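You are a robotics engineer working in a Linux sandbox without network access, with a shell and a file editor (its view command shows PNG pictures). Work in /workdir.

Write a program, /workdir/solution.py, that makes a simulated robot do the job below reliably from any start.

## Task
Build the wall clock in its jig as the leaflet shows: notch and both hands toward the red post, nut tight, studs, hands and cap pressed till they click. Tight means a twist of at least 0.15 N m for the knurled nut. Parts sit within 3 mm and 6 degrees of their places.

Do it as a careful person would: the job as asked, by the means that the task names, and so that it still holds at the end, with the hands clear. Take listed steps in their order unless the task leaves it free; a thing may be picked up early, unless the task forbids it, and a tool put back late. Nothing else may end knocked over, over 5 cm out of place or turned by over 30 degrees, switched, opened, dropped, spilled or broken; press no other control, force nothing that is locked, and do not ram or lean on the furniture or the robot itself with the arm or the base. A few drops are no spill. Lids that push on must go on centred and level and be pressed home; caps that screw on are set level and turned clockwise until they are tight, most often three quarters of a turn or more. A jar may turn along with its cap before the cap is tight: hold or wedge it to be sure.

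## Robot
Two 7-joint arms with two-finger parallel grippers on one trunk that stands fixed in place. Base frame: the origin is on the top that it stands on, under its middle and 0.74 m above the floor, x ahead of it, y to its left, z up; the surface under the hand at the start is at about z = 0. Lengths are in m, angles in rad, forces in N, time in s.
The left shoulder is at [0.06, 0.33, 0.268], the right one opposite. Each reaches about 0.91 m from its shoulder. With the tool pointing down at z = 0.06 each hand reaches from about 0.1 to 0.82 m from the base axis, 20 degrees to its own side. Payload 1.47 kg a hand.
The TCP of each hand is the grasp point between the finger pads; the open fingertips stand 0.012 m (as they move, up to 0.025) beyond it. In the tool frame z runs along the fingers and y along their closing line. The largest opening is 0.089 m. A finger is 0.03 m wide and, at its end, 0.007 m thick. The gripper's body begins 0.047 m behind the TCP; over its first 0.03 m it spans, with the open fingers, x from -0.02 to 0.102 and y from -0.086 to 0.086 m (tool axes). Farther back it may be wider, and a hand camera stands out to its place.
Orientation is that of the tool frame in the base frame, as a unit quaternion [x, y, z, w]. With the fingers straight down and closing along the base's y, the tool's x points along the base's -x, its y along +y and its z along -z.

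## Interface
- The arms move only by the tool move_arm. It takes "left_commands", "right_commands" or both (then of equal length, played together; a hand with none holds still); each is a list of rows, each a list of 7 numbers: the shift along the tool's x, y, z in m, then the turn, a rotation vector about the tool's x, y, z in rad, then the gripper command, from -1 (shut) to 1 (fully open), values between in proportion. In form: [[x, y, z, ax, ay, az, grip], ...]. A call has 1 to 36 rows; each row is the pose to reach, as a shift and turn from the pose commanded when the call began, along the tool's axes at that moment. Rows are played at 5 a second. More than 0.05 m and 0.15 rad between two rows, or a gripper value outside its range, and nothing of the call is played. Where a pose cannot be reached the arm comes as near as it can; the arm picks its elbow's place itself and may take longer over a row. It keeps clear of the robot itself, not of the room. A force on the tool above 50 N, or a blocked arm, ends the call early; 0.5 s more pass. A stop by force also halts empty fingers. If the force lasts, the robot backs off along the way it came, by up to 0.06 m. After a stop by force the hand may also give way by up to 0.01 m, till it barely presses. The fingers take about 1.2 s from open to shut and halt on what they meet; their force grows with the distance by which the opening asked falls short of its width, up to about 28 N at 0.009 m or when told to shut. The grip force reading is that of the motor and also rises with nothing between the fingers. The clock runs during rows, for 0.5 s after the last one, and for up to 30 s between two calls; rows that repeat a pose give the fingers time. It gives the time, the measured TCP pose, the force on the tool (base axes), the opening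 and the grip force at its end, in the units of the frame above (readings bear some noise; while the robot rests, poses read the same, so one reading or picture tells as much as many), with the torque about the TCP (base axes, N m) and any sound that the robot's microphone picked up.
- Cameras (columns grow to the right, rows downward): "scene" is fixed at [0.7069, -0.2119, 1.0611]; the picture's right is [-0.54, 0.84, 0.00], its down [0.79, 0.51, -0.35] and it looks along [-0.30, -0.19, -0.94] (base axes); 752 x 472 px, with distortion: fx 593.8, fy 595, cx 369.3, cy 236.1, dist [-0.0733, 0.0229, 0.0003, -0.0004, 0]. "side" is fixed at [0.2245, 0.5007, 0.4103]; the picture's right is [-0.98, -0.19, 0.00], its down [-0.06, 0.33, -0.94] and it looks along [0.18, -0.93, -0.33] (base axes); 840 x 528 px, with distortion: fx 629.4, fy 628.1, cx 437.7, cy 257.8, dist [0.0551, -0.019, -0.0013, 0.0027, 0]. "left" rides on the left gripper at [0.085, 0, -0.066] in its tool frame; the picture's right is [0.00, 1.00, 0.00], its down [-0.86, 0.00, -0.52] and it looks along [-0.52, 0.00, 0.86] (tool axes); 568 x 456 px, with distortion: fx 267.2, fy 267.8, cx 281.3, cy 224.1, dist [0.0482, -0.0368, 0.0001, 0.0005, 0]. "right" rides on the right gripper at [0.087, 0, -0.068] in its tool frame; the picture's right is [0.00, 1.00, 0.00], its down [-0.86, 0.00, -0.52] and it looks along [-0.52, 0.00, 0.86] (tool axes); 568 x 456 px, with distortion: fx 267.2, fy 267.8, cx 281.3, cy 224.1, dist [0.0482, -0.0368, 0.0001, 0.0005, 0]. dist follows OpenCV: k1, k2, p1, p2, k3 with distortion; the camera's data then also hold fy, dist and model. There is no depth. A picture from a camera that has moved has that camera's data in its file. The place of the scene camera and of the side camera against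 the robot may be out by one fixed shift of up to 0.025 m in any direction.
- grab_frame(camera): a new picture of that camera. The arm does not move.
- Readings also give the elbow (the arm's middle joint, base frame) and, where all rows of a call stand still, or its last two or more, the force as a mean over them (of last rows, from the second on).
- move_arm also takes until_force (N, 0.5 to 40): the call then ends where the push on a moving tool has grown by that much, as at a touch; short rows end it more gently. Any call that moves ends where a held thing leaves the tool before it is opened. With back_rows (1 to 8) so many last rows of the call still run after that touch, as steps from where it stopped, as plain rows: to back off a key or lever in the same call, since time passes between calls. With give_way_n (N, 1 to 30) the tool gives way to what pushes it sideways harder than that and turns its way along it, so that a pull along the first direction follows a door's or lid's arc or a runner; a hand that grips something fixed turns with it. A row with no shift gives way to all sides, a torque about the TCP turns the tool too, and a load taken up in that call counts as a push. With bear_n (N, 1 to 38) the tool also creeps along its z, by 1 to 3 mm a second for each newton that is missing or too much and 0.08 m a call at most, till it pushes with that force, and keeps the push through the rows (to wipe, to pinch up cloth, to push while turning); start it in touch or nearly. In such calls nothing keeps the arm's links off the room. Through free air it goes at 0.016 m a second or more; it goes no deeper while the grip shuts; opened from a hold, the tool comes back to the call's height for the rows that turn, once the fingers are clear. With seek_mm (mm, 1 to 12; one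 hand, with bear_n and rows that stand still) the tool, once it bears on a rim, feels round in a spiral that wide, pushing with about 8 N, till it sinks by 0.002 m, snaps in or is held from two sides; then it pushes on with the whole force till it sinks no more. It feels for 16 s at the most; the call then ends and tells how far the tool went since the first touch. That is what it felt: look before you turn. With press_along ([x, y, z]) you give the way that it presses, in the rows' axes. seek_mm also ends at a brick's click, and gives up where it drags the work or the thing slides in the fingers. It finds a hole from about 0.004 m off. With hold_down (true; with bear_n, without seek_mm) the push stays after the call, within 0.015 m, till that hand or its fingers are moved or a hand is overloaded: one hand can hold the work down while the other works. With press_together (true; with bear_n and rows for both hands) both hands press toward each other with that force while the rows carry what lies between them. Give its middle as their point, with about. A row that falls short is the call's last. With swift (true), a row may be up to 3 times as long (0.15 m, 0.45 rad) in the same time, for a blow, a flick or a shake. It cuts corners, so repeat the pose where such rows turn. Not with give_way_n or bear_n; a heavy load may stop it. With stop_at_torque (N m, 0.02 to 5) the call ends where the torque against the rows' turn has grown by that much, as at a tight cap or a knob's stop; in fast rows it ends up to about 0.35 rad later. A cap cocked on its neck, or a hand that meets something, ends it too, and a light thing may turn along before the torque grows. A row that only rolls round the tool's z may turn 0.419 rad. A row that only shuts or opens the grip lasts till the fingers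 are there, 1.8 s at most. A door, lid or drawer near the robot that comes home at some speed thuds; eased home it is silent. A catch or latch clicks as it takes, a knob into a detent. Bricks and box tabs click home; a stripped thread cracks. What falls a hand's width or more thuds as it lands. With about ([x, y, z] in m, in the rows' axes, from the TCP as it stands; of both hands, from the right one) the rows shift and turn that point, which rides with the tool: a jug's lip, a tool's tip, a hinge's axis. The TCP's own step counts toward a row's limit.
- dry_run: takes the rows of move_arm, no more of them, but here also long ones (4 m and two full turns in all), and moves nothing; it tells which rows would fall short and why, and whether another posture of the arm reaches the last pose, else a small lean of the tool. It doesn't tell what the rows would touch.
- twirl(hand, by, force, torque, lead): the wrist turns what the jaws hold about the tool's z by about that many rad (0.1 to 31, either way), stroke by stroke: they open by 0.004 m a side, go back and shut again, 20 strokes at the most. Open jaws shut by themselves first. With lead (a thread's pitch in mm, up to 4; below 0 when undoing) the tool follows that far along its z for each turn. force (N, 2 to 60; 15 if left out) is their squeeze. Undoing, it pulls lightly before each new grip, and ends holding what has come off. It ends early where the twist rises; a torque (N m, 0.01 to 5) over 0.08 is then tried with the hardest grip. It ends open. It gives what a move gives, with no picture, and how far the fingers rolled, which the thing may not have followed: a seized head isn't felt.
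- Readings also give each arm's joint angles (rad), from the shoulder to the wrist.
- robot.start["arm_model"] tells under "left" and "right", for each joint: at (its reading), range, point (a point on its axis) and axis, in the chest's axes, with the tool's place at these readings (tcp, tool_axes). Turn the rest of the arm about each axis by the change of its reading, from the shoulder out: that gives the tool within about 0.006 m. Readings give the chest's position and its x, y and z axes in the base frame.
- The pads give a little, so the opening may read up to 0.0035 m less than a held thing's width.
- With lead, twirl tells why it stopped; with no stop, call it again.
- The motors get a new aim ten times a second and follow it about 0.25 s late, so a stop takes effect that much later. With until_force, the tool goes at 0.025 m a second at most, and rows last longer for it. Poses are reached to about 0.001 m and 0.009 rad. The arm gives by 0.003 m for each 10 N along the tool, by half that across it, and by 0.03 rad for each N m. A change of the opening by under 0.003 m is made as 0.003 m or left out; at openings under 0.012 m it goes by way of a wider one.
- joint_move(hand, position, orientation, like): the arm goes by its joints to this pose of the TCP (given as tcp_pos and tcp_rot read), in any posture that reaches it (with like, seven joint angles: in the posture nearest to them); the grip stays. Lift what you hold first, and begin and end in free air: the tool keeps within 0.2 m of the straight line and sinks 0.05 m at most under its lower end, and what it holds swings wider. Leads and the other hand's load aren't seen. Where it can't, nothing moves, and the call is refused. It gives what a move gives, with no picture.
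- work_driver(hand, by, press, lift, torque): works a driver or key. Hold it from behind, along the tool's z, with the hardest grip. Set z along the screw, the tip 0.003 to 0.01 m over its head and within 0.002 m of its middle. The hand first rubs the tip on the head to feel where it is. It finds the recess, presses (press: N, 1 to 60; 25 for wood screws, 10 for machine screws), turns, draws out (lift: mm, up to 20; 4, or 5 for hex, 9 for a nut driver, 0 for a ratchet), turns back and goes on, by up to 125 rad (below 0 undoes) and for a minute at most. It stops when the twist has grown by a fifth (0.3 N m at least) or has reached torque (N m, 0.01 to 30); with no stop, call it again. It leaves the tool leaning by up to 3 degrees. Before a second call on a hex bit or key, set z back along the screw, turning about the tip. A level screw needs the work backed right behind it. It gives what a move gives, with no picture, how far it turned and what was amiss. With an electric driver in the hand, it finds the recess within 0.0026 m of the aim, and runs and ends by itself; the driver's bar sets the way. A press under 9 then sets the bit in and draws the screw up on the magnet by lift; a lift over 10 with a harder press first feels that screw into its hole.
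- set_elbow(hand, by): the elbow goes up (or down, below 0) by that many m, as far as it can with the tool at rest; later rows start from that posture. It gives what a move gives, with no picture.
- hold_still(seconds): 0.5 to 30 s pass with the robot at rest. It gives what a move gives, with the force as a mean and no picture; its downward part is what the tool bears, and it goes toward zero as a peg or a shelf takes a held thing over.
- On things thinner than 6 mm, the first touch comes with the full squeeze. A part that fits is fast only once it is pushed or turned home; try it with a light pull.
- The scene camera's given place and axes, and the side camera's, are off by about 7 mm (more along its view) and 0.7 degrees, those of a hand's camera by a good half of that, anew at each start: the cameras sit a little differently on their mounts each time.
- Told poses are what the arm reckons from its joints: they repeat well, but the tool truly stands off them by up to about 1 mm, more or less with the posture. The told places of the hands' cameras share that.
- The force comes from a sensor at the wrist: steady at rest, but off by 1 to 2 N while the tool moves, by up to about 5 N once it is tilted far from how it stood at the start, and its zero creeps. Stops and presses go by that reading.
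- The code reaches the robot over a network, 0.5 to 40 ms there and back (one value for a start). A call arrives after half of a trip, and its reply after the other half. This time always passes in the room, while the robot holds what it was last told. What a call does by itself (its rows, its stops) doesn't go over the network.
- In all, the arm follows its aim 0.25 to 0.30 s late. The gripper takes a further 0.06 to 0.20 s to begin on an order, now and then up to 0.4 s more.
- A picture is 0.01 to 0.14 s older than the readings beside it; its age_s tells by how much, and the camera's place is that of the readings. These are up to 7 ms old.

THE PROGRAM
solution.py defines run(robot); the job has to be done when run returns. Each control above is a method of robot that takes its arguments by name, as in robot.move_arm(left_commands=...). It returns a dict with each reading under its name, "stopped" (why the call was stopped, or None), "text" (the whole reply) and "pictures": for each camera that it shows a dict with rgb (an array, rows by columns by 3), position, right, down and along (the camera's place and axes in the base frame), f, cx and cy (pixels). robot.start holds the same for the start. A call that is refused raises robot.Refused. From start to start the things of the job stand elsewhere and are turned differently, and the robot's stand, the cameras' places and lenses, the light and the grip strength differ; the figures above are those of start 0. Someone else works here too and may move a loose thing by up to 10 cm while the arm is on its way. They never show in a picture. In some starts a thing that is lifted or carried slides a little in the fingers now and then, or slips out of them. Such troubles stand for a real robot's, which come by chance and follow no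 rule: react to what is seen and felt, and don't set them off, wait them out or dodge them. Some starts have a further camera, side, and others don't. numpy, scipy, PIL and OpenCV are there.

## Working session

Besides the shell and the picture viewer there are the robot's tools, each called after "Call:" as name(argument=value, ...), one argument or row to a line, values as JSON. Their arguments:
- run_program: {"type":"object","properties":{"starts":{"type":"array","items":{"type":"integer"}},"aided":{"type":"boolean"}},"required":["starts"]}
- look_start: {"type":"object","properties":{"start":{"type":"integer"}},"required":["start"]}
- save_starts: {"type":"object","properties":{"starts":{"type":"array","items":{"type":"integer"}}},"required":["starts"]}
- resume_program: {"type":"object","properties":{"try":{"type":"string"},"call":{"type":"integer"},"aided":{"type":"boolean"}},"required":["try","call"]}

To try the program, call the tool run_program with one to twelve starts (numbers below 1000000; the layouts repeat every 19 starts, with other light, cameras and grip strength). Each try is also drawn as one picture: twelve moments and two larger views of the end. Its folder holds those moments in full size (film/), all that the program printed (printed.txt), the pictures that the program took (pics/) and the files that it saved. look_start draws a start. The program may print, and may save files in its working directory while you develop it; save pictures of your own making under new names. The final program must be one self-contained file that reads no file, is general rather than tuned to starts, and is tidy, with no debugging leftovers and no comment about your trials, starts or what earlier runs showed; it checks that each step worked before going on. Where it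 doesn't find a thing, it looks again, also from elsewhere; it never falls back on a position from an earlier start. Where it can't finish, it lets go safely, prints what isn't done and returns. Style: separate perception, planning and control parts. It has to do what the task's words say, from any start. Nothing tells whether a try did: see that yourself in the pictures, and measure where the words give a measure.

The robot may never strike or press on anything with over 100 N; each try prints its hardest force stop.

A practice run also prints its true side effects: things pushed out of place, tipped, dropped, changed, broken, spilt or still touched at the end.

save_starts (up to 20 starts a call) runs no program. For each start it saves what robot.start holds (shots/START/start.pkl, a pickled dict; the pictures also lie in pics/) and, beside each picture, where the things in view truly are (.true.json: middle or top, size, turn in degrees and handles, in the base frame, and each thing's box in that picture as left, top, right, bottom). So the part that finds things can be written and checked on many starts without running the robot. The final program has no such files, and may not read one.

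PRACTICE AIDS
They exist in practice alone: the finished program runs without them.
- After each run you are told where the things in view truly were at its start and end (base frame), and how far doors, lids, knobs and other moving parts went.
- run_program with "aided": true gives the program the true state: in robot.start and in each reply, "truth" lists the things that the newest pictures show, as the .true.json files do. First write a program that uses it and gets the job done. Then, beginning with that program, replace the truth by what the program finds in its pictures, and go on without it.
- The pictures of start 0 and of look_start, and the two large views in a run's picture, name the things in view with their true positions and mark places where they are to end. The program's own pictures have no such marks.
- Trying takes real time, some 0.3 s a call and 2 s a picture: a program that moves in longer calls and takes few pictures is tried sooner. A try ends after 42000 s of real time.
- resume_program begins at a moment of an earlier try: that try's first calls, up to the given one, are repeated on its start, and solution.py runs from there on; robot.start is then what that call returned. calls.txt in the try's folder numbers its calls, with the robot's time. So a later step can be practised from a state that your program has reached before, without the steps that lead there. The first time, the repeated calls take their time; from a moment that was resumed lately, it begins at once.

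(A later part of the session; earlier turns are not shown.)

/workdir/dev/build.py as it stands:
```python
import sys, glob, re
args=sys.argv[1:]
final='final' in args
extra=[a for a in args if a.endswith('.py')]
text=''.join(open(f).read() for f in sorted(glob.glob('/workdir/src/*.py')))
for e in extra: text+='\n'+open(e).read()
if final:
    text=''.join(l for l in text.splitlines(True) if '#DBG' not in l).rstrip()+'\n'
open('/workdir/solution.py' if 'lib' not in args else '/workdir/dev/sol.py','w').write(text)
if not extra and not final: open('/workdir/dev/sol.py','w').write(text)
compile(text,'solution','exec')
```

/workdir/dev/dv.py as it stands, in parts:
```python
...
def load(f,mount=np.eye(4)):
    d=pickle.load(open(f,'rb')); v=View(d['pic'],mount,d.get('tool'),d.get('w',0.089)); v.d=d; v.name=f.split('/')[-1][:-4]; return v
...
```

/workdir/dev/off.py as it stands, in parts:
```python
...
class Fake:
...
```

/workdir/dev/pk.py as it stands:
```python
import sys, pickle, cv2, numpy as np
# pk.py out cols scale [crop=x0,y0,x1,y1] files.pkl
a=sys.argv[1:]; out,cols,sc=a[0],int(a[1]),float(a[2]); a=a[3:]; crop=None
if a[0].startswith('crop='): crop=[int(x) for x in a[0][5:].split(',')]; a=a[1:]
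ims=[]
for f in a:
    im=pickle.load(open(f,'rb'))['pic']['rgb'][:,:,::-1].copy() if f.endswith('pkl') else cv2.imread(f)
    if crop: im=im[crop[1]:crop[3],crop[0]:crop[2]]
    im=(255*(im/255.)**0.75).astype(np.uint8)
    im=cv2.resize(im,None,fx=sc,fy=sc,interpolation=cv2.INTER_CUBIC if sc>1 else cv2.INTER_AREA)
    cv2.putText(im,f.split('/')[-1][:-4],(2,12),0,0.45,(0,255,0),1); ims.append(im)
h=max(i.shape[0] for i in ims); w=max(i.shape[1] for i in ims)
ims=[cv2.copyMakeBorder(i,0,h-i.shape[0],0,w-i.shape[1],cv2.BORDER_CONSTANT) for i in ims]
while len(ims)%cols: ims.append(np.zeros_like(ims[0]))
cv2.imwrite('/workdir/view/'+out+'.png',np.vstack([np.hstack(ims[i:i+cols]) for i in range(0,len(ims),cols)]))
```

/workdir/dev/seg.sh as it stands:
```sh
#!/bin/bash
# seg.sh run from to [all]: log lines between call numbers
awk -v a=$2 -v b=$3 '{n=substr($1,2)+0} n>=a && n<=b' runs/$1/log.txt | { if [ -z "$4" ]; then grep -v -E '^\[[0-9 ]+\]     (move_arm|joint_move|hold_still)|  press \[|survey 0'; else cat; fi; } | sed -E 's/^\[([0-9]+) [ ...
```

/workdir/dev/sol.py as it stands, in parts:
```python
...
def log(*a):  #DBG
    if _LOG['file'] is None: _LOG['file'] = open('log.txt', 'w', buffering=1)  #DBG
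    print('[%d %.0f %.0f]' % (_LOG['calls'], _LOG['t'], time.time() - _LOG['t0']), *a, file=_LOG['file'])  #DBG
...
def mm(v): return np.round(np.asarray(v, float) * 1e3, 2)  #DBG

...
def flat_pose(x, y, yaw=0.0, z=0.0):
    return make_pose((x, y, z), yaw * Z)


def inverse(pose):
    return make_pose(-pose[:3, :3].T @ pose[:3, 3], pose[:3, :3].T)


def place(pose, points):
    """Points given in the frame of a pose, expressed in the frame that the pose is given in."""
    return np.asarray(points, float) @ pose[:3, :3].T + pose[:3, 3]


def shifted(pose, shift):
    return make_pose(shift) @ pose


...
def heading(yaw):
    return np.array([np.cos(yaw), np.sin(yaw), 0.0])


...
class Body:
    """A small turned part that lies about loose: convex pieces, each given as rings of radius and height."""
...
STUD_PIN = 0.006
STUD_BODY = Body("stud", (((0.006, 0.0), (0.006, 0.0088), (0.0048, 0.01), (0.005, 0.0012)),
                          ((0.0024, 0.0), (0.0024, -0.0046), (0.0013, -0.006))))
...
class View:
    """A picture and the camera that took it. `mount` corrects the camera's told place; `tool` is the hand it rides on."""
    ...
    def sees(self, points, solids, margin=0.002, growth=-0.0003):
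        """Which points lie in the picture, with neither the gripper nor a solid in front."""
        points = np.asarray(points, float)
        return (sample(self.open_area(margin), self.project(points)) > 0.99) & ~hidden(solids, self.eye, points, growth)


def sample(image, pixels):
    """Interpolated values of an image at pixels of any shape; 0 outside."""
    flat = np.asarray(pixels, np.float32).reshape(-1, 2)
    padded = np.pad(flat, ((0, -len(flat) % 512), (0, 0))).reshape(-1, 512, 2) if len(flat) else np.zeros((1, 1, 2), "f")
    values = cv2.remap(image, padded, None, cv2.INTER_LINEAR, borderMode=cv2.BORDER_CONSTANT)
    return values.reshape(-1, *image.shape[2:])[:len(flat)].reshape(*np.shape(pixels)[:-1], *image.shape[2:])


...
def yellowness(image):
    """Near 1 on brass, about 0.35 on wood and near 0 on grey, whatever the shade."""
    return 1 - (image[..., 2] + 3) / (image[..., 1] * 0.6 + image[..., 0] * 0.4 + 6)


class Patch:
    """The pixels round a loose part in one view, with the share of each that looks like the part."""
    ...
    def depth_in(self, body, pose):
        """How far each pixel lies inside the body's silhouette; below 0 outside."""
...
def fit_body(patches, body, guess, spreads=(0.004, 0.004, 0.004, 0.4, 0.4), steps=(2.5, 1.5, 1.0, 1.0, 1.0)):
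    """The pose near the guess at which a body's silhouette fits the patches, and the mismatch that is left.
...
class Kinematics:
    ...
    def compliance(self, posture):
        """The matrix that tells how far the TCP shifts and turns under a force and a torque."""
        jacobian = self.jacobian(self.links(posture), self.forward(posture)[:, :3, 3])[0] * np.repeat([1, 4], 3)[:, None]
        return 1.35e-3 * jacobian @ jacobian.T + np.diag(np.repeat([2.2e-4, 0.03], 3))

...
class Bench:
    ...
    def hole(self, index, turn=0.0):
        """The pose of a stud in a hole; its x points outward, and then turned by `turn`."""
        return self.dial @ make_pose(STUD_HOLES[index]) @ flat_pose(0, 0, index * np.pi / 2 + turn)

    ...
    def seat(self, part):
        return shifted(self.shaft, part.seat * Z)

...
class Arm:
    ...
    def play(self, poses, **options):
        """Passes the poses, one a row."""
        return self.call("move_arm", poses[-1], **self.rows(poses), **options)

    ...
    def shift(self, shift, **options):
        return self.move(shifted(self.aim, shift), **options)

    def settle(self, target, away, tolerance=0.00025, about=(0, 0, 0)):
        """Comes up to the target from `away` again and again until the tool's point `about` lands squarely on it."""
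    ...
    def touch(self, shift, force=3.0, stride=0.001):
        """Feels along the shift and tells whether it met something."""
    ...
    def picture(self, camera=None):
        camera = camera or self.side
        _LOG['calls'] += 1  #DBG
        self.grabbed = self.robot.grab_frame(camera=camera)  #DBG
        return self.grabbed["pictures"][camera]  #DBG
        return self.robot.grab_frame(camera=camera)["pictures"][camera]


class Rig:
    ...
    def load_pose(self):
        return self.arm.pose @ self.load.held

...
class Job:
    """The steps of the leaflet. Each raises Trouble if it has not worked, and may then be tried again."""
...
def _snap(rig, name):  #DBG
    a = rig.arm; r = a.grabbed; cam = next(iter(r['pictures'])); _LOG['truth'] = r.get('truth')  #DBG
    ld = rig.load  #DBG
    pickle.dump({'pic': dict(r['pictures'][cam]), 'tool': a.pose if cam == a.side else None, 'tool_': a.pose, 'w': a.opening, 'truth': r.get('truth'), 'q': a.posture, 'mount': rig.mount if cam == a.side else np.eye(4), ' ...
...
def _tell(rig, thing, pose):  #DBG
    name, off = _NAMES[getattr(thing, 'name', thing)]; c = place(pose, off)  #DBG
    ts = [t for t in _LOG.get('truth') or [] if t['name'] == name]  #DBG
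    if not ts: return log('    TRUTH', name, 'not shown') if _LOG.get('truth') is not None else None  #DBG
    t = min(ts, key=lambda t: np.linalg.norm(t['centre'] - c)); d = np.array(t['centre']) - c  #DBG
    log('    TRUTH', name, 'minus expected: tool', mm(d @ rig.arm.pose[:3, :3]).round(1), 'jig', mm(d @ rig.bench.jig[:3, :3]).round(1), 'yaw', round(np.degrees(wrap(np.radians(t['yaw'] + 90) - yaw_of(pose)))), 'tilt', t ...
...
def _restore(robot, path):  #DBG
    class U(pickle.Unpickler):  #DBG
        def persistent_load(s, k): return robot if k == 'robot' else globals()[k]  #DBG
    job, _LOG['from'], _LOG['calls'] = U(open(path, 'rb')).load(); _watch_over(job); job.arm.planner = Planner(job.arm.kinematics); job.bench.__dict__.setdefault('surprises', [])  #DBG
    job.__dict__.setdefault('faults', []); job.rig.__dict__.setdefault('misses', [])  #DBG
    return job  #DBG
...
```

```bash
cd /workdir; W=200 bash dev/seg.sh 037_start21 431 441 all; python3 dev/pk.py out 2 2.0 crop=170,100,400,330 runs/037_start21/0441_stud.pkl $(ls runs/037_start21/*_stud.pkl | sed -n 2p); grep -h -E "\] stud [0-3] " runs/03[567]_*/log.txt | sed -E 's/.*stud [0-3] \[ *//; s/\]//' | awk '{printf "%.1f/%.2f\n",$3,$4}' | sort -t/ -k2 -n | tail -n 40 | tr '\n' ' '; echo; grep -h -E "\] stud [0-3] " runs/03[567]_*/log.txt | sed -E 's/.*stud [0-3] \[ *//; s/\]//' | awk '{printf "%.1f/%.2f\n",$3,$4}' | sort -n | head -n 20 | tr '\n' ' '; grep -h -E "\] stud [0-3] " runs/03[567]_*/log.txt | wc -l
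```

```text
431 move_arm p [302.1 173.8 105.9] F [ 0.2 -0.5 -0.1] w 11.5 
432 move_arm p [302.3 172. 97.4] F [-0.1 -0.5 0. ] w 11.5 
433 move_arm p [302.3 172.2 97.2] F [ 0.3 -0.4 0.2] w 11.5 
434 move_arm {'until_force': 2.5} p [302. 172.9 90.5] OFF [ 4.71 -0.23 0.55] 0.004 F [-1.2 0.6 1.7] w 11.5 stopped in row 9 (left hand): touch
434 insert stud offset [ 0.09 -0.02] 0.14 stop 74.31 True
435 move_arm p [302. 172.3 91.1] F [ 0.3 -0.7 0.1] w 19.3 
436 move_arm p [302.5 172.9 121.6] F [ 0.3 -0.6 -0.1] w 19.3 
437 joint_move p [265.3 193.5 141. ] F [-0.1 0.2 -0.3] w 19.6 
438 joint_move p [270. 194. 188.2] F [ 0.4 0.7 -0.3] w 19.6 
439 joint_move p [269.5 194. 147.7] F [ 0.6 -0.3 0.4] w 19.3 
440 hold_still {'seconds': 0.5} p [269.7 193.9 148.2] F [0.3 0.1 0.1] w 19.3 
441 stud 3 [ 0.61 -0.27 -1.7 ] 0.126
441 TRUTH hour stud tool [ 25.7 -18.2 -5.6] jig [ 5.7 31.4 2. ] yaw 66 tilt 92 0 [0.069, 0.086]
0.3/0.09 0.6/0.09 1.0/0.09 1.0/0.09 1.0/0.09 1.1/0.09 1.2/0.09 1.3/0.09 1.3/0.09 1.3/0.09 1.4/0.09 1.4/0.09 1.4/0.09 1.5/0.09 -0.2/0.10 0.2/0.10 0.3/0.10 0.6/0.10 0.7/0.10 0.8/0.10 0.9/0.10 1.1/0.10 1.2/0.10 1.4/0.10 1.4/0.10 1.6/0.10 0.5/0.11 0.9/0.11 1.0/0.11 1.1/0.11 1.2/0.11 0.9/0.12 -0.5/0.13 -1.7/0.13 0.5/0.13 1.8/0.14 2.6/0.15 4.5/0.44 2.0/0.45 2.1/0.45 
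-1.7/0.13 -1.3/0.08 -1.0/0.04 -0.5/0.05 -0.5/0.07 -0.5/0.09 -0.5/0.13 -0.4/0.04 -0.4/0.05 -0.3/0.08 -0.3/0.09 -0.2/0.05 -0.2/0.07 -0.2/0.07 -0.2/0.09 -0.2/0.10 -0.1/0.07 -0.1/0.07 -0.1/0.08 -0.1/0.09 160
```

View /workdir/view/out.png

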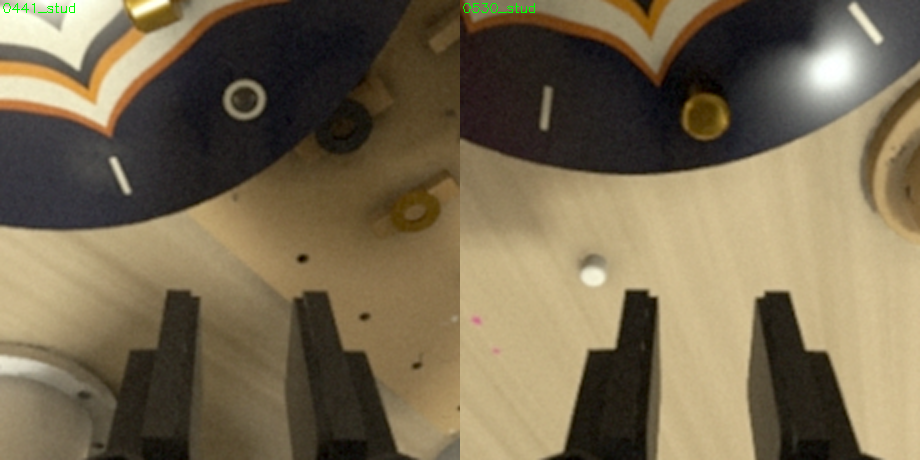

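```bash
cd /workdir/dev; sed -n 1,25p dv.py; cat > t54.py <<'EOF'
from off import *
import sol, glob, re
rows=[]
head=Body("head", STUD_BODY.pieces[:1])
for R in sorted(glob.glob('/workdir/runs/03[567]_start*')):
    s=int(R.split('start')[1]); fs=sorted(glob.glob(R+'/*_stud.pkl'))
    if not fs: continue
    b=sol._restore(Fake(s%19),R+'/state_09.pk').bench
    for f in fs:
        d=pickle.load(open(f,'rb')); v=View(d['pic'],d['mount'],d['tool'],d['w'])
        for h in range(4):
            pose=shifted(b.hole(h),.001*Z); c=place(pose,head.middle)
            if np.linalg.norm(c-v.eye)>0.17 or not v.sees(c[None],[],0.002)[0]: continue
            p=Patch(v,head,c,[])
            if not p.usable: continue
            fit,mis=fit_body([p],head,pose,(0.0003, 0.0003, 0.0005, 0.02, 0.02))
            val=yellowness(sample(v.image,p.pixels))[p.depth_in(head,fit)>1]
            true=any(t['name']=='hour stud' and np.linalg.norm(np.array(t['centre'])-c)[()]<.005 and t['tilt']<30 for t in d['truth'])
            rows.append((true,np.median(val),p.contrast,mis,f[-28:]))
for t in (True,False):
    a=np.array([r[1:4] for r in rows if r[0]==t]); print(t,len(a)); print(np.percentile(a,[0,2,10,50,90,98,100],axis=0).T)
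print(sorted([r for r in rows if r[0]],key=lambda r:r[1])[:4]); print(sorted([r for r in rows if not r[0]],key=lambda r:-r[1])[:6])
EOF
python3 t54.py
```

```text
import sys, glob; sys.path.insert(0,'/workdir/dev')
import sol; from sol import *; import truth as tr
sol.log=log=lambda *a: None
def load(f,mount=np.eye(4)):
    d=pickle.load(open(f,'rb')); v=View(d['pic'],mount,d.get('tool'),d.get('w',0.089)); v.d=d; v.name=f.split('/')[-1][:-4]; return v
def views(run,pat,mount=np.eye(4)): return [load(f,mount) for f in sorted(glob.glob(f'/workdir/runs/{run}/*_{pat}.pkl'))]
def tjig(s):
    o,a=tr.jig(s); return flat_pose(o[0],o[1],a)
def draw(e,pose,camera=None,sc=3,pad=15,maxs=560):
    px=e.view.project(place(pose,e.points),camera); lo=np.maximum(px.min(0)-pad,0).astype(int); hi=np.minimum(px.max(0)+pad,e.view.size).astype(int)
    sc=min(sc,maxs/(hi-lo).max())
    im=(255*(e.view.image[lo[1]:hi[1],lo[0]:hi[0],::-1]/255)**0.75).astype(np.uint8); im=cv2.resize(im,None,fx=sc,fy=sc,interpolation=cv2.INTER_CUBIC)
    er=e.errors(pose,camera)
    for p,x,w in zip(px,er,e.weights):
        cv2.circle(im,tuple((((p-lo+.5)*sc-.5)*8).astype(int).tolist()),8,(0,255,0) if abs(x)<.8 and w>.2 else (255,0,255),-1,cv2.LINE_AA,3)
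    return im
def mont(ims,cols,out='m'):
    h=max(i.shape[0] for i in ims); w=max(i.shape[1] for i in ims)
    ims=[cv2.copyMakeBorder(i,0,h-i.shape[0],0,w-i.shape[1],cv2.BORDER_CONSTANT) for i in ims]
    while len(ims)%cols: ims.append(np.zeros_like(ims[0]))
    cv2.imwrite('/workdir/view/'+out+'.png',np.vstack([np.hstack(ims[i:i+cols]) for i in range(0,len(ims),cols)]))
def rect(v,T,xr,yr,res,grid=0.01,gain=1.0):
    xs=np.arange(xr[0],xr[1],res); ys=np.arange(yr[1],yr[0],-res)
    P=place(T,np.stack([*np.meshgrid(xs,ys),np.zeros((len(ys),len(xs)))],-1))
    im=np.mean([cv2.remap(w.image[:,:,::-1].copy(),w.project(P).astype(np.float32),None,cv2.INTER_CUBIC) for w in (v if isinstance(v,list) else [v])],0)
True 194
[[0.7304 0.7365 0.7629 0.8012 0.8303 0.8467 0.867 ]
 [0.5124 0.545  0.5881 0.6509 0.9345 1.0198 1.0961]
 [0.0036 0.0047 0.0078 0.0677 0.0994 0.1225 0.1479]]
False 44
[[ 0.069   0.0986  0.1405  0.1765  0.2632  0.589   0.7072]
 [-0.1308 -0.1265 -0.076   0.1835  0.2435  0.3269  0.3625]
 [ 0.1265  0.2602  0.2898  0.3641  0.6531  0.7538  0.8005]]
[(True, np.float32(0.7303544), np.float32(0.70639896), 0.0661005583303006, 'ns/036_start35/0573_stud.pkl'), (True, np.float32(0.73197186), np.float32(0.7041693), 0.08394049064865053, 'ns/036_start35/0650_stud.pkl'), (True, np.float32(0.7341875), np.float32(0.6271711), 0.07224406868746136, 'ns/035_start28/0711_stud.pkl'), (True, np.float32(0.7363465), np.float32(0.6686021), 0.10096805581231065, 'ns/037_start33/0704_stud.pkl')]
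[(False, np.float32(0.7072357), np.float32(0.36247253), 0.4399526160434396, 'ns/036_start32/0524_stud.pkl'), (False, np.float32(0.56975883), np.float32(0.2953163), 0.4498833455849538, 'ns/036_start32/0527_stud.pkl'), (False, np.float32(0.5588236), np.float32(0.32108474), 0.4519326301605657, 'ns/036_start32/0521_stud.pkl'), (False, np.float32(0.30555558), np.float32(0.26196814), 0.12649736176792595, 'ns/037_start21/0441_stud.pkl'), (False, np.float32(0.2684564), np.float32(0.03567025), 0.5708948239871456, 'ns/036_start36/0397_stud.pkl'), (False, np.float32(0.25079188), np.float32(0.21511817), 0.36411505323800836, 'ns/036_start30/0441_stud.pkl')]
```

```bash
cd /workdir/dev; cat > e20.py <<'EOF'
RESUME='/workdir/runs/037_start21/state_09.pk'
class _Done(BaseException): pass
def _exp(self, index, seat, spread):
    rig, arm = self.rig, self.arm
    start = seat[2, 3] + STUD_PIN + 0.004
    def land(off):
        arm.settle(seat @ flat_pose(*off, 0, start - seat[2, 3]) @ inverse(rig.load.held), 0.004 * Z, about=rig.load.held[:3, 3])
        un = arm.wrench
        arm.touch((seat[2, 3] - 0.002 - rig.load_pose[2, 3]) * Z, 2.5)
        return un
    def where(): return mm((inverse(seat) @ rig.load_pose)[:3, 3])
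    def up(): arm.shift((start - rig.load_pose[2, 3]) * Z, stride=0.005)
    def truth():
        arm.picture(); _snap(rig, 'x'); _tell(rig, STUD_BODY, rig.load_pose)
    land((-0.005, 0)); log('EXP ref', where()); up()
    offs = [(0, 0)] + [tuple(r * heading(a + k)[:2]) for r, k in ((0.001, 0), (0.0016, 0.8)) for a in np.arange(4) * np.pi / 2]
    for name in 'ABC':
        for off in offs:
            un = land(off); first = where(); F = []
            if name == 'A':
                arm.touch(-0.006 * Z, 5)
            elif name == 'B':
                C = arm.kinematics.compliance(arm.posture); load = np.zeros(6)
                for _ in range(4):
                    push = (5 - load[2]) * Z - load[:3] * (1.0, 1.0, 0)
                    give = C @ np.r_[push, np.zeros(3)]
                    aim = shifted(arm.aim, -give[:3]); arm.play([aim] * 3); arm.aim = aim
                    load = arm.wrench - un; F.append(np.r_[load[:3].round(1), where()[2]])
            else:
                arm.play([arm.aim] * 3, bear_n=4, seek_mm=2, press_along=[*map(float, -arm.aim[2, :3])]); arm.aim = arm.pose
            log('EXP', name, first, '->', where(), 'w', mm(arm.opening), *F); truth(); up()
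            if arm.opening < 0.008: raise _Done
    raise _Done
Job.set_stud = _exp
EOF
cd ..; python3 dev/build.py dev/e20.py; head -c 300 runs/037_start21/calls.txt; sed -n 255,257p runs/037_start21/calls.txt | cut -c1-100
```

```text
1 3.5 s joint_move
2 5.2 s move_arm
3 7.2 s joint_move
4 8.2 s hold_still
5 8.3 s grab_frame
6 10.0 s joint_move
7 11.0 s hold_still
8 11.1 s grab_frame
9 16.2 s joint_move
10 17.2 s hold_still
11 17.3 s grab_frame
12 19.6 s joint_move
13 20.6 s hold_still
14 20.7 s grab_frame
15 23.1 s joint_move
1255 612.9 s grab_frame
256 616.2 s joint_move
257 617.2 s hold_still
```

Call:
resume_program(
  try="037_start21",
  call=255,
  aided=true,
)

```text
start 21: the program ran to its end; ended at 1048 s after 287 calls; force stops 0; side effects: clock mark is still touched; picture: runs/038_start21/film.png
truly, at the start (base frame, m): steel hanger middle [0.134, 0.032, 0.023], turned 132.0 degrees; rubber washer middle [0.269, 0.155, 0.024], turned -138.0 degrees; poured clock face middle [0.401, 0.435, 0.043], turned -130.0 degrees; brass washer middle [0.231, 0.12, 0.023], turned -138.0 degrees; knurled nut middle [0.258, 0.331, 0.005], turned -144.0 degrees; hour stud middle [0.424, 0.337, 0.006], turned 133.0 degrees; hour stud middle [0.366, 0.06, 0.006], turned 159.0 degrees; hour stud middle [0.184, -0.103, 0.006], turned 81.0 degrees; hour stud middle [0.177, 0.287, 0.006], turned 67.0 degrees; short hour hand middle [0.288, 0.096, 0.026], turned 132.0 degrees; long minute hand middle [0.199, 0.015, 0.026], turned 132.0 degrees; white cap middle [0.458, 0.296, 0.006], turned 39.0 degrees; clock movement middle [0.357, 0.251, 0.075], turned -135.0 degrees; drying stand middle [0.401, 0.435, 0.02], turned -130.0 degrees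; leaflet middle [0.567, 0.049, 0.133], turned -136.0 degrees
truly, at the end (base frame, m): steel hanger middle [0.134, 0.032, 0.023], turned 132.0 degrees; rubber washer middle [0.269, 0.155, 0.024], turned -138.0 degrees; poured clock face middle [0.357, 0.251, 0.069], turned -135.0 degrees; brass washer middle [0.231, 0.12, 0.023], turned -138.0 degrees; knurled nut middle [0.358, 0.25, 0.077], turned -16.0 degrees; hour stud middle [0.366, 0.06, 0.006], turned 159.0 degrees; hour stud middle [0.184, -0.103, 0.006], turned 81.0 degrees; hour stud middle [0.301, 0.194, 0.082], turned -115.0 degrees; short hour hand middle [0.288, 0.096, 0.026], turned 132.0 degrees; long minute hand middle [0.199, 0.015, 0.026], turned 132.0 degrees; white cap middle [0.541, 0.322, 0.006], turned 61.0 degrees; clock movement middle [0.358, 0.25, 0.077], turned -135.0 degrees; parts board middle [0.199, 0.084, 0.011], turned -138.0 degrees; leaflet middle [0.567, 0.049, 0.133], turned -136.0 degrees; drying stand middle [0.401, 0.435, 0.02], turned -130.0 degrees
EXC
```

```bash
cd /workdir; grep -E "EXP|TRUTH hour" runs/038_start21/log.txt | sed -n '5,$p' | sed -E 's/^\[([0-9]+) [0-9]+ [0-9]+\] */\1 /; s/ +/ /g; s/TRUTH hour stud minus expected: tool \[[^]]*\]//; s/yaw [0-9]+//' | awk '/EXP/{if(l)print l; l=$0; next}{$1=""; l=l" |"$0}END{print l}' | cut -c1-260
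```

```text
 | jig [-1.6 0.6 -0.4] tilt 92 93 [0.056, 0.073] | jig [-0.3 -0.4 -1.1] tilt 1 0 [0.087, 0.103]
321 EXP ref [-5.46 -0.01 6.8 ]
325 EXP A [-0.25 -0.3 4.88] -> [-0.81 -0.05 4.68] w 11.5 | jig [-0.1 -0.2 -1.7] tilt 0 0 [0.07, 0.085]
330 EXP A [ 0.79 -0.04 5.88] -> [ 0.26 -0.27 5.4 ] w 11.5 | jig [-0. -0.1 -1.4] tilt 0 0 [0.07, 0.086]
336 EXP A [-0.38 0.77 5.5 ] -> [-1.08 0.36 3.81] w 11.5 | jig [-0.2 -0.7 -1.9] tilt 0 1 [0.069, 0.084]
341 EXP A [-1.05 -0.25 2.4 ] -> [-1.15 -0.25 2.4 ] w 11.5 | jig [ 0.3 -0.3 -1.4] tilt 0 0 [0.067, 0.083]
347 EXP A [-1.09 -0.75 2.62] -> [-1.09 -0.75 2.62] w 11.5 | jig [-0.1 -0.6 -1.7] tilt 0 0 [0.067, 0.083]
356 EXP A [0.54 1.16 6.7 ] -> [0.62 1.26 6.72] w 11.5 | jig [ 0.8 -0.3 -1.8] tilt 0 0 [0.071, 0.087]
361 EXP A [-1.08 0.95 5. ] -> [-1.3 0.56 4.5 ] w 11.5 | jig [-0.1 0.4 -1.6] tilt 0 0 [0.069, 0.085]
369 EXP A [-1.66 -0.65 4.18] -> [-1.38 -0.83 2.4 ] w 11.5 | jig [ 0.2 -0.7 -1.4] tilt 0 0 [0.067, 0.083]
376 EXP A [ 0.81 -0.76 6.12] -> [-0.16 -0.31 4.82] w 11.5 | jig [ 0.3 -0.3 -1.9] tilt 0 0 [0.07, 0.085]
388 EXP B [-0.56 -0.18 4.72] -> [-0.89 -0.2 2.16] w 11.5 [0.8 2.4 0.5 2.62] [-0.2 0.4 3.3 2.14] [-0.3 0.2 6.6 2.11] [-0.3 0.5 3.9 2.16] | jig [ 0.1 -0.2 -1.2] tilt 0 0 [0.067, 0.083]
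397 EXP B [ 0.46 -0.24 5.3 ] -> [-0.8 -0.41 2.16] w 11.5 [0.7 1.9 4.4 4.8] [0.2 2.1 0. 3.72] [-0.4 0.1 2.9 2.24] [-0.4 0. 4. 2.16] | jig [ 0.2 0. -1.2] tilt 0 0 [0.067, 0.083]
406 EXP B [-0.3 0.51 5.4 ] -> [-1.12 -0.45 2.08] w 11.5 [-2.2 1.3 3.8 4.59] [-0.3 1.4 0. 3.38] [ 0.4 -0.2 3.1 2.24] [-0.3 -0.4 6.8 2.08] | jig [ 0.4 -0.1 -1.1] tilt 0 0 [0.067, 0.083]
415 EXP B [-0.96 -0.15 2.32] -> [-0.9 -0.16 1.98] w 11.5 [-0.4 -0.4 6. 1.98] [-0.2 -0.2 5.9 1.98] [0.3 0.6 3.7 2.08] [-0.5 -0.3 6.9 1.98] | jig [ 0.1 -0.2 -1. ] tilt 0 0 [0.067, 0.083]
424 EXP B [-0.76 -0.63 4.18] -> [-0.93 -0.7 2.08] w 11.5 [2.7 3.3 1.9 2.88] [0.1 0.1 3.6 2.14] [0.1 0. 3.6 2.14] [-0.4 -0.1 6.8 2.08] | jig [ 0.4 0.2 -1.1] tilt 0 0 [0.067, 0.083]
434 EXP B [1.36 1.51 6.7 ] -> [1.5 1.27 6.46] w 11.5 [-0.6 -0.7 6.4 6.48] [-0.5 -0.7 6.4 6.48] [0.9 1. 3.7 6.48] [-0.1 -0.3 3.9 6.46] | jig [-0.6 -0.4 -1.5] tilt 0 0 [0.071, 0.087]
447 EXP B [-0.98 0.61 4.48] -> [-0.99 -0.22 2.26] w 11.5 [-1.8 0.3 -0.3 2.58] [0.7 0.1 4.7 2.26] [-1.1 0. 6.1 2.18] [0.7 0.4 3.1 2.26] | jig [ 0.2 -0.2 -1.3] tilt 0 0 [0.067, 0.083]
457 EXP B [-1.28 -0.54 2.72] -> [-1.34 -0.44 2.4 ] w 11.5 [ 1.2 -1.6 5.8 2.44] [0.8 1. 3.3 2.48] [-0.5 -0.3 6.6 2.4] [-0.4 -0.1 6.6 2.4] | jig [ 0.6 -0.3 -1.4] tilt 0 0 [0.067, 0.083]
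467 EXP B [ 0.82 -0.86 6.2 ] -> [-0.2 -0.1 4.28] w 11.5 [0.7 0.7 5.6 5.73] [0.6 0.3 3.9 5.66] [0.5 0.4 3.8 5.66] [0.6 1.1 3.5 4.28] | jig [ 0.2 -0.5 -1.3] tilt 0 0 [0.069, 0.085]
475 EXP C [-0.54 0.12 2.42] -> [-1.97 -0.84 2.51] w 11.5 | jig [-0.1 -0.4 -1.6] tilt 1 1 [0.067, 0.083]
486 EXP C [ 0.67 -0.01 6.1 ] -> [-1.56 -0.79 2.47] w 11.5 | jig [ 0.3 -0.9 -1.5] tilt 1 1 [0.067, 0.083]
491 EXP C [-0.04 0.75 5.99] -> [-1.74 -1.01 2.24] w 11.5 | jig [ 0.6 -0.8 -1.3] tilt 1 1 [0.067, 0.083]
496 EXP C [-1.56 -0.07 4.8 ] -> [-1.77 -0.42 2.31] w 11.5 | jig [ 0.2 0.1 -1.4] tilt 1 1 [0.067, 0.083]
506 EXP C [-0.44 -0.94 5.94] -> [-1.61 0.54 2.56] w 11.5 | jig [ 0.1 0.2 -1.6] tilt 0 1 [0.067, 0.083]
516 EXP C [1.26 0.84 6.86] -> [-1.73 -1.09 2.7 ] w 11.5 | jig [-0.1 -0.1 -1.7] tilt 0 1 [0.067, 0.083]
523 EXP C [-1.32 1.04 5.52] -> [-2.38 0.7 2.61] w 11.5 | jig [ 0.6 -0.4 -1.6] tilt 1 1 [0.067, 0.083]
534 EXP C [-1.19 -1.05 6.1 ] -> [-2.31 0.43 2.76] w 11.5 | jig [ 0.7 -0.2 -1.8] tilt 1 1 [0.067, 0.083]
540 EXP C [ 1.48 -1.16 6.95] -> [-1.58 0.34 2.56] w 11.5 | jig [ 0.2 -1. -1.6] tilt 0 1 [0.067, 0.083]
```

```bash
cd /workdir; for f in $(grep -l -E "insert clock face.*stop (6[7-9]|7[0-9])" runs/03[0-7]_*/log.txt); do echo "== $f"; awk '/held face/{p=1} p&&/held face|insert clock|until_force.: 1.5|TRUTH poured| dial /{print} / dial /{if(p)exit}' $f | sed -E 's/^\[([0-9]+) [0-9]+ [0-9]+\] */\1 /; s/ +/ /g; s/([0-9]\.[0-9]{2})[0-9]+/\1/g; s/move_arm.*p \[[-0-9.]+ [-0-9.]+ ([-0-9.]+) ?\].*F (\[[^]]*\]).*/ touch z \1 F \2/; s/TRUTH.*jig/  T/; s/insert clock face offset/INS/' | cut -c1-90 | paste -sd';' | cut -c1-900; done
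```

```text
== runs/035_start26/log.txt
184 held face [ 0.45 -0.78 0. ] -0.57 0.91 at [ 2. -1.08 121.66];184   T [ 1.4 -0.8 -1.7] yaw 0 tilt 1 0 [0.11, 0.12];192  touch z 83.3 F [ 1.2 -2.7 4.1];192 INS [ 0.38 -0.15] -0.05 stop 80.16 True;193   T [ 1.6 -0.5 -1.2] yaw 0 tilt 1 0 [0.07, 0.08];200  touch z 82.7 F [ 1.1 -2.7 3.7];200 INS [-0.05 0.46] 0.46 stop 79.84 True;201   T [ 1.3 -0.1 -0.8] yaw -1 tilt 1 0 [0.07, 0.08];206  touch z 81.3 F [ 1. -2.7 4.7];207  touch z 79.4 F [ 1. -2.5 5.1];208  touch z 78.3 F [ 0.9 -2.7 5.3];208 INS [ 0.25 -0.35] -0.56 stop 76.28 True;218 dial [ 0.96 -1.37 74.92] [ 0.07 -1.28 -0.32] 0.40
== runs/035_start27/log.txt
185 held face [10.38 2.82 0. ] -1.44 0.38 at [ 10.42 2.39 121.77];185   T [ 0.6 0.7 -0.8] yaw 0 tilt 0 0 [0.11, 0.12];189 move_arm {'until_force': 1.5} p [ 527. -287.3 71.8] OFF [ 0.3 -5.18 -0.21] 0.00 F [ 0.;189 INS [0.25 0.09] -0.17 stop 68.78 True;198 dial [ 0.78 0.86 72.48] [-0.08 0.08 -0.03 ] 0.88
== runs/035_start29/log.txt
240 held face [ 0.74 1.26 -0. ] 0.11 0.85 at [ 1.32 1.52 121.78];240   T [ 0.7 -0.3 -1.8] yaw 0 tilt 1 0 [0.11, 0.12];245 move_arm {'until_force': 1.5} p [ 518.1 -334.4 77.4] OFF [-0.12 10.14 -0.3 ] 0.00 F [ ;246 move_arm {'until_force': 1.5} p [ 518.2 -334.2 75.5] OFF [-0.13 8.24 -0.52] 0.00 F [ 0;246 INS [0.03 0.16] 0.01 stop 72.24 True;256 dial [-0.28 -0.56 72.36] [ 0.24 0.03 -0.23] 0.94
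== runs/036_start21/log.txt
224 held face [ 1.02 1.3 -0. ] -0.13 0.85 at [ 1.28 0.26 121.92];224   T [ 0.6 -0.1 -0.9] yaw 0 tilt 1 0 [0.11, 0.12];231  touch z 79.1 F [-0.4 -0.3 -1.2];232  touch z 78.6 F [-0.4 -0.3 -1.4];233  touch z 73.3 F [-0.6 0.6 -1.5];233 INS [ 0.15 -0.15] -0.17 stop 70.31 True;243 dial [-1.54 0.76 72.38] [-0.05 0.05 0.12] 0.93
== runs/036_start31/log.txt
187 held face [ 1.61 -0.43 -0. ] -0.05 0.94 at [ 2.76 0.32 122.41];187   T [ 0.8 0.8 -1.4] yaw 0 tilt 1 0 [0.11, 0.12];190 move_arm {'until_force': 1.5} p [ 535.8 -289.9 79.8] OFF [ -0.65 -12.91 -0.14] 0.00 F ;191 move_arm {'until_force': 1.5} p [ 535.6 -289.8 79.3] OFF [ -0.43 -12.33 -0.17] 0.00 F ;192 move_arm {'until_force': 1.5} p [ 535.1 -289.6 78.6] OFF [ 0.11 -11.47 -0.19] 0.00 F [;192 INS [0. 0.2] 0.15 stop 75.47 True;193   T [ 0.5 0.7 -0.5] yaw 0 tilt 0 0 [0.07, 0.08];196 move_arm {'until_force': 1.5} p [ 536.8 -290.3 79.1] OFF [ -1.07 -11.92 -0.11] 0.00 F ;197 move_arm {'until_force': 1.5} p [ 536.5 -290.1 78.3] OFF [ -0.72 -10.72 -0.19] 0.00 F ;198 move_arm {'until_force': 1.5} p [ 535.8 -289.5 77.5] OFF [ 0.14 -10.22 -0.51] 0.00 F [;198 INS [-0.2 -0.17] -0.42 stop 73.92 True;207 dial [ 0.4 0.32 72.26] [-0.25 0.03 -0.34] 0.85
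== runs/036_start32/log.txt
353 held face [ 1.44 0.34 -0. ] -0.15 0.91 at [ 1.55 0.09 121.47];353   T [ 0.5 1. -0.5] yaw 0 tilt 1 0 [0.11, 0.12];356  touch z 82.3 F [ 2.7 -1.8 -5.8];356 INS [0.24 0.06] 0.12 stop 79.41 True;357   T [ 0.4 0.6 -0.4] yaw 0 tilt 0 0 [0.07, 0.08];360  touch z 81.8 F [ 2.7 -1.4 -5.5];361  touch z 81. F [ 2.8 -2.1 -5.1];362  touch z 80.6 F [ 2.7 -2.1 -5.8];362 INS [ 0.32 -0.46] -0.55 stop 77.41 True;363   T [-0.4 0.4 -0.4] yaw 0 tilt 0 0 [0.07, 0.08];368  touch z 76. F [ 2.3 -2.1 -5.5];368 INS [-0.02 0.27] 0.45 stop 73.08 True;378 dial [ 0.63 -0.36 72.37] [ 0.03 -0.05 0.31] 0.88
== runs/036_start45/log.txt
182 held face [-0.2 0.48 0. ] -0.46 0.93 at [ 1.3 0.44 121.97];182   T [-0.2 0.5 -2. ] yaw 0 tilt 1 0 [0.11, 0.12];188  touch z 88.7 F [-1. 0.3 -0.5];188 INS [ 0.26 -0.03] 0.12 stop 85.57 True;189   T [ 0.5 0. -0.6] yaw 0 tilt 1 0 [0.08, 0.09];195  touch z 70.4 F [-0.6 0.3 -0.9];195 INS [-0.52 -0.09] 0.12 stop 67.41 True;205 dial [ 1.15 0.83 72.05] [ 0.18 0.18 -0.07] 0.95
== runs/037_start37/log.txt
111 held face [-0.04 1.17 0. ] 0.72 0.82 at [ -0.14 0.96 122.64];111   T [ 1.2 0.9 -1.6] yaw 0 tilt 1 0 [0.11, 0.12];117 move_arm {'until_force': 1.5} p [ 562.1 -321.1 82.4] OFF [ 0.18 15.45 0.01] 0.00 F [-0;117 INS [ 0.06 -0.18] 0.24 stop 79.75 True;118   T [1.3 0. 0.2] yaw 0 tilt 0 0 [0.07, 0.08];124 move_arm {'until_force': 1.5} p [ 562.3 -320.7 80.7] OFF [-0.05 13.9 0.25] 0.00 F [-0.;125 move_arm {'until_force': 1.5} p [ 562.3 -320.8 75.2] OFF [-0.02 9.03 0.35] 0.01 F [-0.;125 INS [-0.25 -0.51] -0.25 stop 73.05 True;134 dial [ 0.09 -1.16 76.46] [-0.43 -2.91 -0.12] 0.57
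== runs/037_start4/log.txt
145 held face [ 1.15 -0.34 0. ] -0.10 0.84 at [ 1.19 -0.3 121.83];145   T [ 0.7 -0.4 -0.8] yaw 0 tilt 1 0 [0.11, 0.12];150  touch z 82.6 F [-1.2 0.5 -2.8];150 INS [0.32 0.02] 0.08 stop 79.83 True;151   T [ 0.4 -0.7 0.2] yaw 0 tilt 0 0 [0.07, 0.08];155  touch z 87.2 F [-0.9 0.6 -2.8];155 INS [ 0.2 -0.08] -0.43 stop 84.39 True;156   T [ 0.5 -0.1 -0.4] yaw -1 tilt 1 0 [0.08, 0.09];163  touch z 87.7 F [-0.9 0.3 -2.7];163 INS [ 0.52 -0.85] -0.51 stop 84.89 True;164   T [ 1.2 -0.6 0.1] yaw -1 tilt 1 0 [0.08, 0.09];167  touch z 87.9 F [-0.9 0.3 -2.6];167 INS [0.47 0.43] 0.58 stop 84.56 True;168   T [ 1.2 -0.1 -0.6] yaw -1 tilt 1 0 [0.08, 0.09];171  touch z 68.2 F [-0.8 0.4 -1.9];171 INS [-0.69 -0.16] 0.06 stop 65.39 True;180 dial [-0.05 0.07 71.87] [-0.05 0.00 -0.11] 0.91
```

```bash
cd /workdir; for f in runs/03[567]_*/log.txt; do a=$(grep -E "\] pinch " $f | tail -n 1 | awk '{printf "%.0f %s", $5, $6}'); sh=$(awk '/held face/{exit} /\] shaft /{l=$0} END{print l}' $f | sed -E 's/.*shaft (\[[^]]*\]).*/\1/'); b=$(grep -A1 "held face" $f | head -2 | sed -E 's/.*held face (\[[^]]*\]) +([-0-9.]{4}).* (0\.[0-9][0-9]).* at.*/S \1 \2 \3/; s/.*expected: tool (\[[^]]*\]) jig (\[[^]]*\]).*/T \1 \2/' | paste -sd' '); n=$(grep "insert clock face" $f | awk '{printf "%.0f ", $(NF-1)}'); echo "${f:5:11} $a sh $sh $b n $n" | sed -E 's/ +/ /g'; done
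```

```text
035_start24 205 -1 sh [ 0.12 0.41 -0.75] [205 287 349] held face [0. 0. 0.] -2.935662262277886e-15 0.0 at [ 0.59 0.35 121.65] T [-0.6 1.6 0.1] [-0.2 0.6 -1.6] n 66 
035_start25 195 1 sh [ 0.17 0.62 -0.7 ] S [-0.09 0.6 -0. ] 0.11 0.90 T [ 1. -1.6 -0.6] [-0.8 0.8 -1.6] n 66 
035_start26 185 -1 sh [ 1.01 -0.15 -1.68] S [ 0.45 -0.78 0. ] -0.5 0.91 T [1. 1.7 1.3] [ 1.4 -0.8 -1.7] n 80 80 76 
035_start27 210 -1 sh [ 0.07 -0.06 -0.09] S [10.38 2.82 0. ] -1.4 0.38 T [-0.3 0.8 0.9] [ 0.6 0.7 -0.8] n 69 
035_start28 190 1 sh [ 0.23 0.69 -0.46] S [ 0.41 -0.16 -0. ] 0.06 0.93 T [ 0.3 -0.8 -0. ] [-0.1 0.3 -0.8] n 66 
035_start29 195 1 sh [ 0.89 0.17 -0.37] S [ 0.74 1.26 -0. ] 0.11 0.85 T [-0.5 -1.8 0.6] [ 0.7 -0.3 -1.8] n 72 
036_start21 165 1 sh [ 0.36 -0.3 -2.34] S [ 1.02 1.3 -0. ] -0.1 0.85 T [ 0.1 -0.9 0.6] [ 0.6 -0.1 -0.9] n 70 
036_start22 175 1 sh [0.67 0.31 0.05] S [ 1.28 -0.01 0. ] 0.39 0.83 T [ 0.5 -0.9 -0.2] [-0.2 0.6 -0.9] n 67 
036_start30 155 1 sh [0.6 0.33 2.77] S [ 2.36 -1.3 0. ] -0.0 0.77 T [-0. -1.8 1. ] [ 0.8 -0.4 -1.8] n 86 86 67 
036_start31 205 -1 sh [ 0.88 0.27 -1.54] S [ 1.61 -0.43 -0. ] -0.0 0.94 T [-0.4 1.4 1. ] [ 0.8 0.8 -1.4] n 75 74 
036_start32 165 -1 sh [ 0.66 -0.26 -0.05] S [ 1.44 0.34 -0. ] -0.1 0.91 T [-1.1 0.5 0.3] [ 0.5 1. -0.5] n 79 77 73 
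036_start33 180 1 sh [-0.05 0.17 -0.2 ] S [-0.12 -0.07 -0. ] -0.0 0.89 T [ 0.4 -0.7 -0. ] [-0. 0.4 -0.7] n 67 
036_start34 210 -1 sh [ 0.05 0.43 -2.23] S [-0.71 0.77 -0. ] 0.20 0.95 T [-0.1 0.8 -1. ] [-0.9 -0.4 -0.8] n 65 
036_start35 170 1 sh [ 0.22 -0.43 -1.05] S [ 1.46 -0.54 -0. ] -0.0 0.92 T [ 0.8 -1.3 0.3] [ 0.4 0.7 -1.3] n 66 
036_start36 195 1 sh [0.17 0.28 0.45] S [ 1.89 0.91 -0. ] 0.19 0.91 T [-0.6 -0.7 1.7] [ 1.8 -0.1 -0.7] n 66 
036_start37 210 1 sh [-0.43 0.34 -0.33] S [0.9 0.01 0. ] 0.72 0.82 T [ 0.8 -0.5 2. ] [ 1.3 1.6 -0.5] n 66 
036_start45 185 -1 sh [ 1.59 -0.1 -3.16] S [-0.2 0.48 0. ] -0.4 0.93 T [-0.5 2. -0.1] [-0.2 0.5 -2. ] n 86 67 
036_start48 195 1 sh [ 0.69 0.64 -0.15] S [ 2.17 0.08 -0. ] -0.1 0.82 T [-0.4 -0.9 2.2] [ 2.3 0.2 -0.9] n 66 
037_start21 165 1 sh [-0.01 -0.18 -2.92] S [ 0.83 0.94 -0. ] -0.2 0.86 T [-0. -0.6 0.4] [ 0.3 -0.1 -0.6] n 66 
037_start29 195 1 sh [ 0.43 -0.22 -0.32] S [ 0.08 1.89 -0. ] 0.34 0.90 T [ 0.5 -1.1 -0.4] [-0.5 0.4 -1.1] n 66 
037_start31 205 -1 sh [0.32 0.02 2.62] S [ 2.4 -0.6 -0. ] -0.1 0.90 T [0.3 0.9 1. ] [ 1.1 0.1 -0.9] n 65 
037_start32 165 -1 sh [ 0.14 0.24 -0.06] S [ 0.76 0.77 -0. ] 0.03 0.93 T [-0.6 0.6 -0.4] [-0.2 0.6 -0.6] n 66 
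037_start33 180 1 sh [0.26 0.05 1.73] S [-0.14 -0.44 -0. ] -0.2 0.89 T [ 0.1 -1.2 0.4] [ 0.4 0.1 -1.2] n 66 
037_start37 210 1 sh [-0.24 0.19 -0.09] S [-0.04 1.17 0. ] 0.72 0.82 T [ 0.2 -1.6 1.5] [ 1.2 0.9 -1.6] n 80 73 
037_start4/ 165 1 sh [ 0.3 0.02 -0.82] S [ 1.15 -0.34 0. ] -0.1 0.84 T [-0.3 -0.8 0.8] [ 0.7 -0.4 -0.8] n 80 84 85 85 65 
037_start45 185 1 sh [ 0.28 0.03 -0.2 ] S [0.32 1.16 0. ] 0.09 0.92 T [ 1.2 -1.5 1.3] [ 1.2 1.3 -1.5] n 86 86 86 66 
```

```bash
cd /workdir; r=037_start33; W=150 bash dev/seg.sh $r 53 135 | grep -v "TROUBLE\|no path"; W=190 bash dev/seg.sh $r 86 88 all;  W=190 bash dev/seg.sh $r 190 193 all; W=150 bash dev/seg.sh $r 428 448| grep -v "TROUBLE\|no path"; W=190 bash dev/seg.sh $r 738 741 all
```

```text
53 calib [3.42 4.07 0.27] [ 0.412 -0.023 -0.02 ] [498.63 392.57 0. ] -44.986 0.845
53 leaflet [237.85 -35. 0. ] 0.534
53 board [ 0.03 -260.36 0. ] 0.729
53 face [ -0.66 286.08 46.75] -1.545 0.848
53 found nut [458.49 2.66 5.06] [ 0.020 -0.032 0.999] 0.063
53 found stud [188.56 316.3 6.09] [-0.098 -0.994 -0.036] 0.059
53 found stud [463. 358.67 16.47] [-0.938 0.343 -0.039] 0.040
53 found stud [500.42 166.59 5.86] [-0.906 0.421 -0.028] 0.060
53 found stud [201.35 274.54 5.96] [ 0.927 -0.372 -0.032] 0.083
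53 found cap [531.07 236.37 5.5 ] [-0. 0. 1.] 0.0
53 missing []
53 STEP 1 making room
60 face [ -0.55 285.8 46.71] [ 0.023 -0.038 -1.561] 0.940
60 TRUTH poured clock face tool [ 0.1 -0.9 0.7] jig [-0.8 0.4 -0.7] yaw 0 tilt 0 0 [0.04, 0.046]
60 pinch 180.0 1 [0.102 0.103 0.106 0.110 0.114]
68 inspect stud 2 [-0.14 0.19 -0.38] [-0.921 0.387 -0.038] 0.082
68 TRUTH hour stud tool [-0.5 -0.5 0.2] jig [-0.6 -0.2 -0.2] yaw -109 tilt 92 92 [0.01, 0.022]
68 RAISED the fingers cannot get at a stud
77 inspect stud 2 [ 0.14 -0.17 0.12] [-0.924 0.381 -0.025] 0.061
77 TRUTH hour stud tool [ 0.4 -0.8 0.3] jig [-0.9 -0.2 -0.3] yaw -77 tilt 92 91 [0.01, 0.022]
85 relocate [-0.21 -0.1 -0.9 ] [-0.064 0.075 3.480] 0.026
85 TRUTH hour stud tool [ 0.4 -0.7 -0.6] jig [-0.8 0.1 0.6] yaw -77 tilt 92 91 [0.01, 0.022]
88 take: touched True short 3.32
89 RAISED the fingers met something above the stud
97 inspect stud 2 [ 0.38 -0.4 -0.6 ] [-0.926 0.374 -0.034] 0.084
97 TRUTH hour stud tool [ 1. 0.7 -0.8] jig [-1.4 -0.2 0.3] yaw -108 tilt 92 92 [0.01, 0.022]
106 relocate [-0.45 0.14 -0.77] [-0.127 0.010 3.530] 0.023
106 TRUTH hour stud tool [ 0.5 -0.9 -1.1] jig [-1. 0.1 1.1] yaw -108 tilt 92 92 [0.01, 0.022]
108 take: touched True short 3.72
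109 RAISED the fingers met something above the stud
117 inspect stud 2 [-0.09 0.13 0.24] [-0.929 0.368 -0.033] 0.087
117 TRUTH hour stud tool [ 1. 0.6 -0.5] jig [-1.2 -0.3 0. ] yaw -79 tilt 92 92 [0.01, 0.022]
126 relocate [-0.49 0.03 -0.91] [-0.015 0.196 2.548] 0.025
126 TRUTH hour stud tool [ 0.5 -0.8 -1. ] jig [-0.9 0.1 1. ] yaw -78 tilt 92 92 [0.01, 0.022]
128 take: touched True short -0.68
131 held [12.64 1.68 22.2 ] 15.7
86 move_arm p [461.5 345.4 50.3] F [-0.4 0.1 0. ] w 24.0 
87 move_arm p [461.3 345.4 50.7] F [-0.5 0.1 0. ] w 24.0 
88 move_arm {'until_force': 2.5} p [461.3 344.9 39.4] OFF [ 0.02 0.08 -8.32] 0.002 F [-1.3 -0.1 0.5] w 24.0 stopped in row 8 (left hand): touch
88 take: touched True short 3.32
191 hold_still {'seconds': 0.5} p [482.8 45.1 82. ] F [-0.4 0. 0.1] w 36.0 
193 move_arm {'until_force': 6} p [478.1 36.9 76.3] OFF [-40.05 -0.19 -24.22] 0.003 F [-0.5 -0.1 0. ] w 36.0 stopped in row 1 (left hand): touch
193 RAISED the hand met something on its way to a part
193 TROUBLE putting the nut on the hand met something on its way to a part 
428 NO WAY 18 0
431 inspect stud 2 [ 0.29 1.05 -0.32] [0.773 0.089 0.627] 0.064
431 TRUTH hour stud tool [-1. -2.4 -1.9] jig [-0.3 2.4 2.1] yaw -4 tilt 92 51 [0.0, 0.012]
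441 relocate [ 0.75 -0.41 0.37] [ 1.739 -0.571 -2.059] 0.115
441 TRUTH hour stud tool [ 0.6 2.3 -1.9] jig [-1.2 2.2 1.7] yaw -4 tilt 92 50 [0.0, 0.012]
443 take: touched True short -1.34
448 RAISED the fingers missed the stud
738 relocate [0.37 0.25 0.82] [0. 0. 0.] 0.129
738 TRUTH white cap tool [-1. -0.3 0.7] jig [-0.5 -0.9 -0.7] yaw 96 tilt 0 0 [0.0, 0.011]
739 move_arm p [531.3 236.8 42.1] F [-0.2 -0.7 1.4] w 24.0 
740 move_arm p [530.7 236. 42.1] F [-0.2 -0.9 1.4] w 24.0 
741 move_arm {'until_force': 2.5} p [530.8 235.8 31.2] OFF [ 0.07 0.04 -9.12] 0.003 F [ 0. -0.9 1.3] w 24.0 stopped in row 7 (left hand): touch
741 take: touched True short 4.12
```

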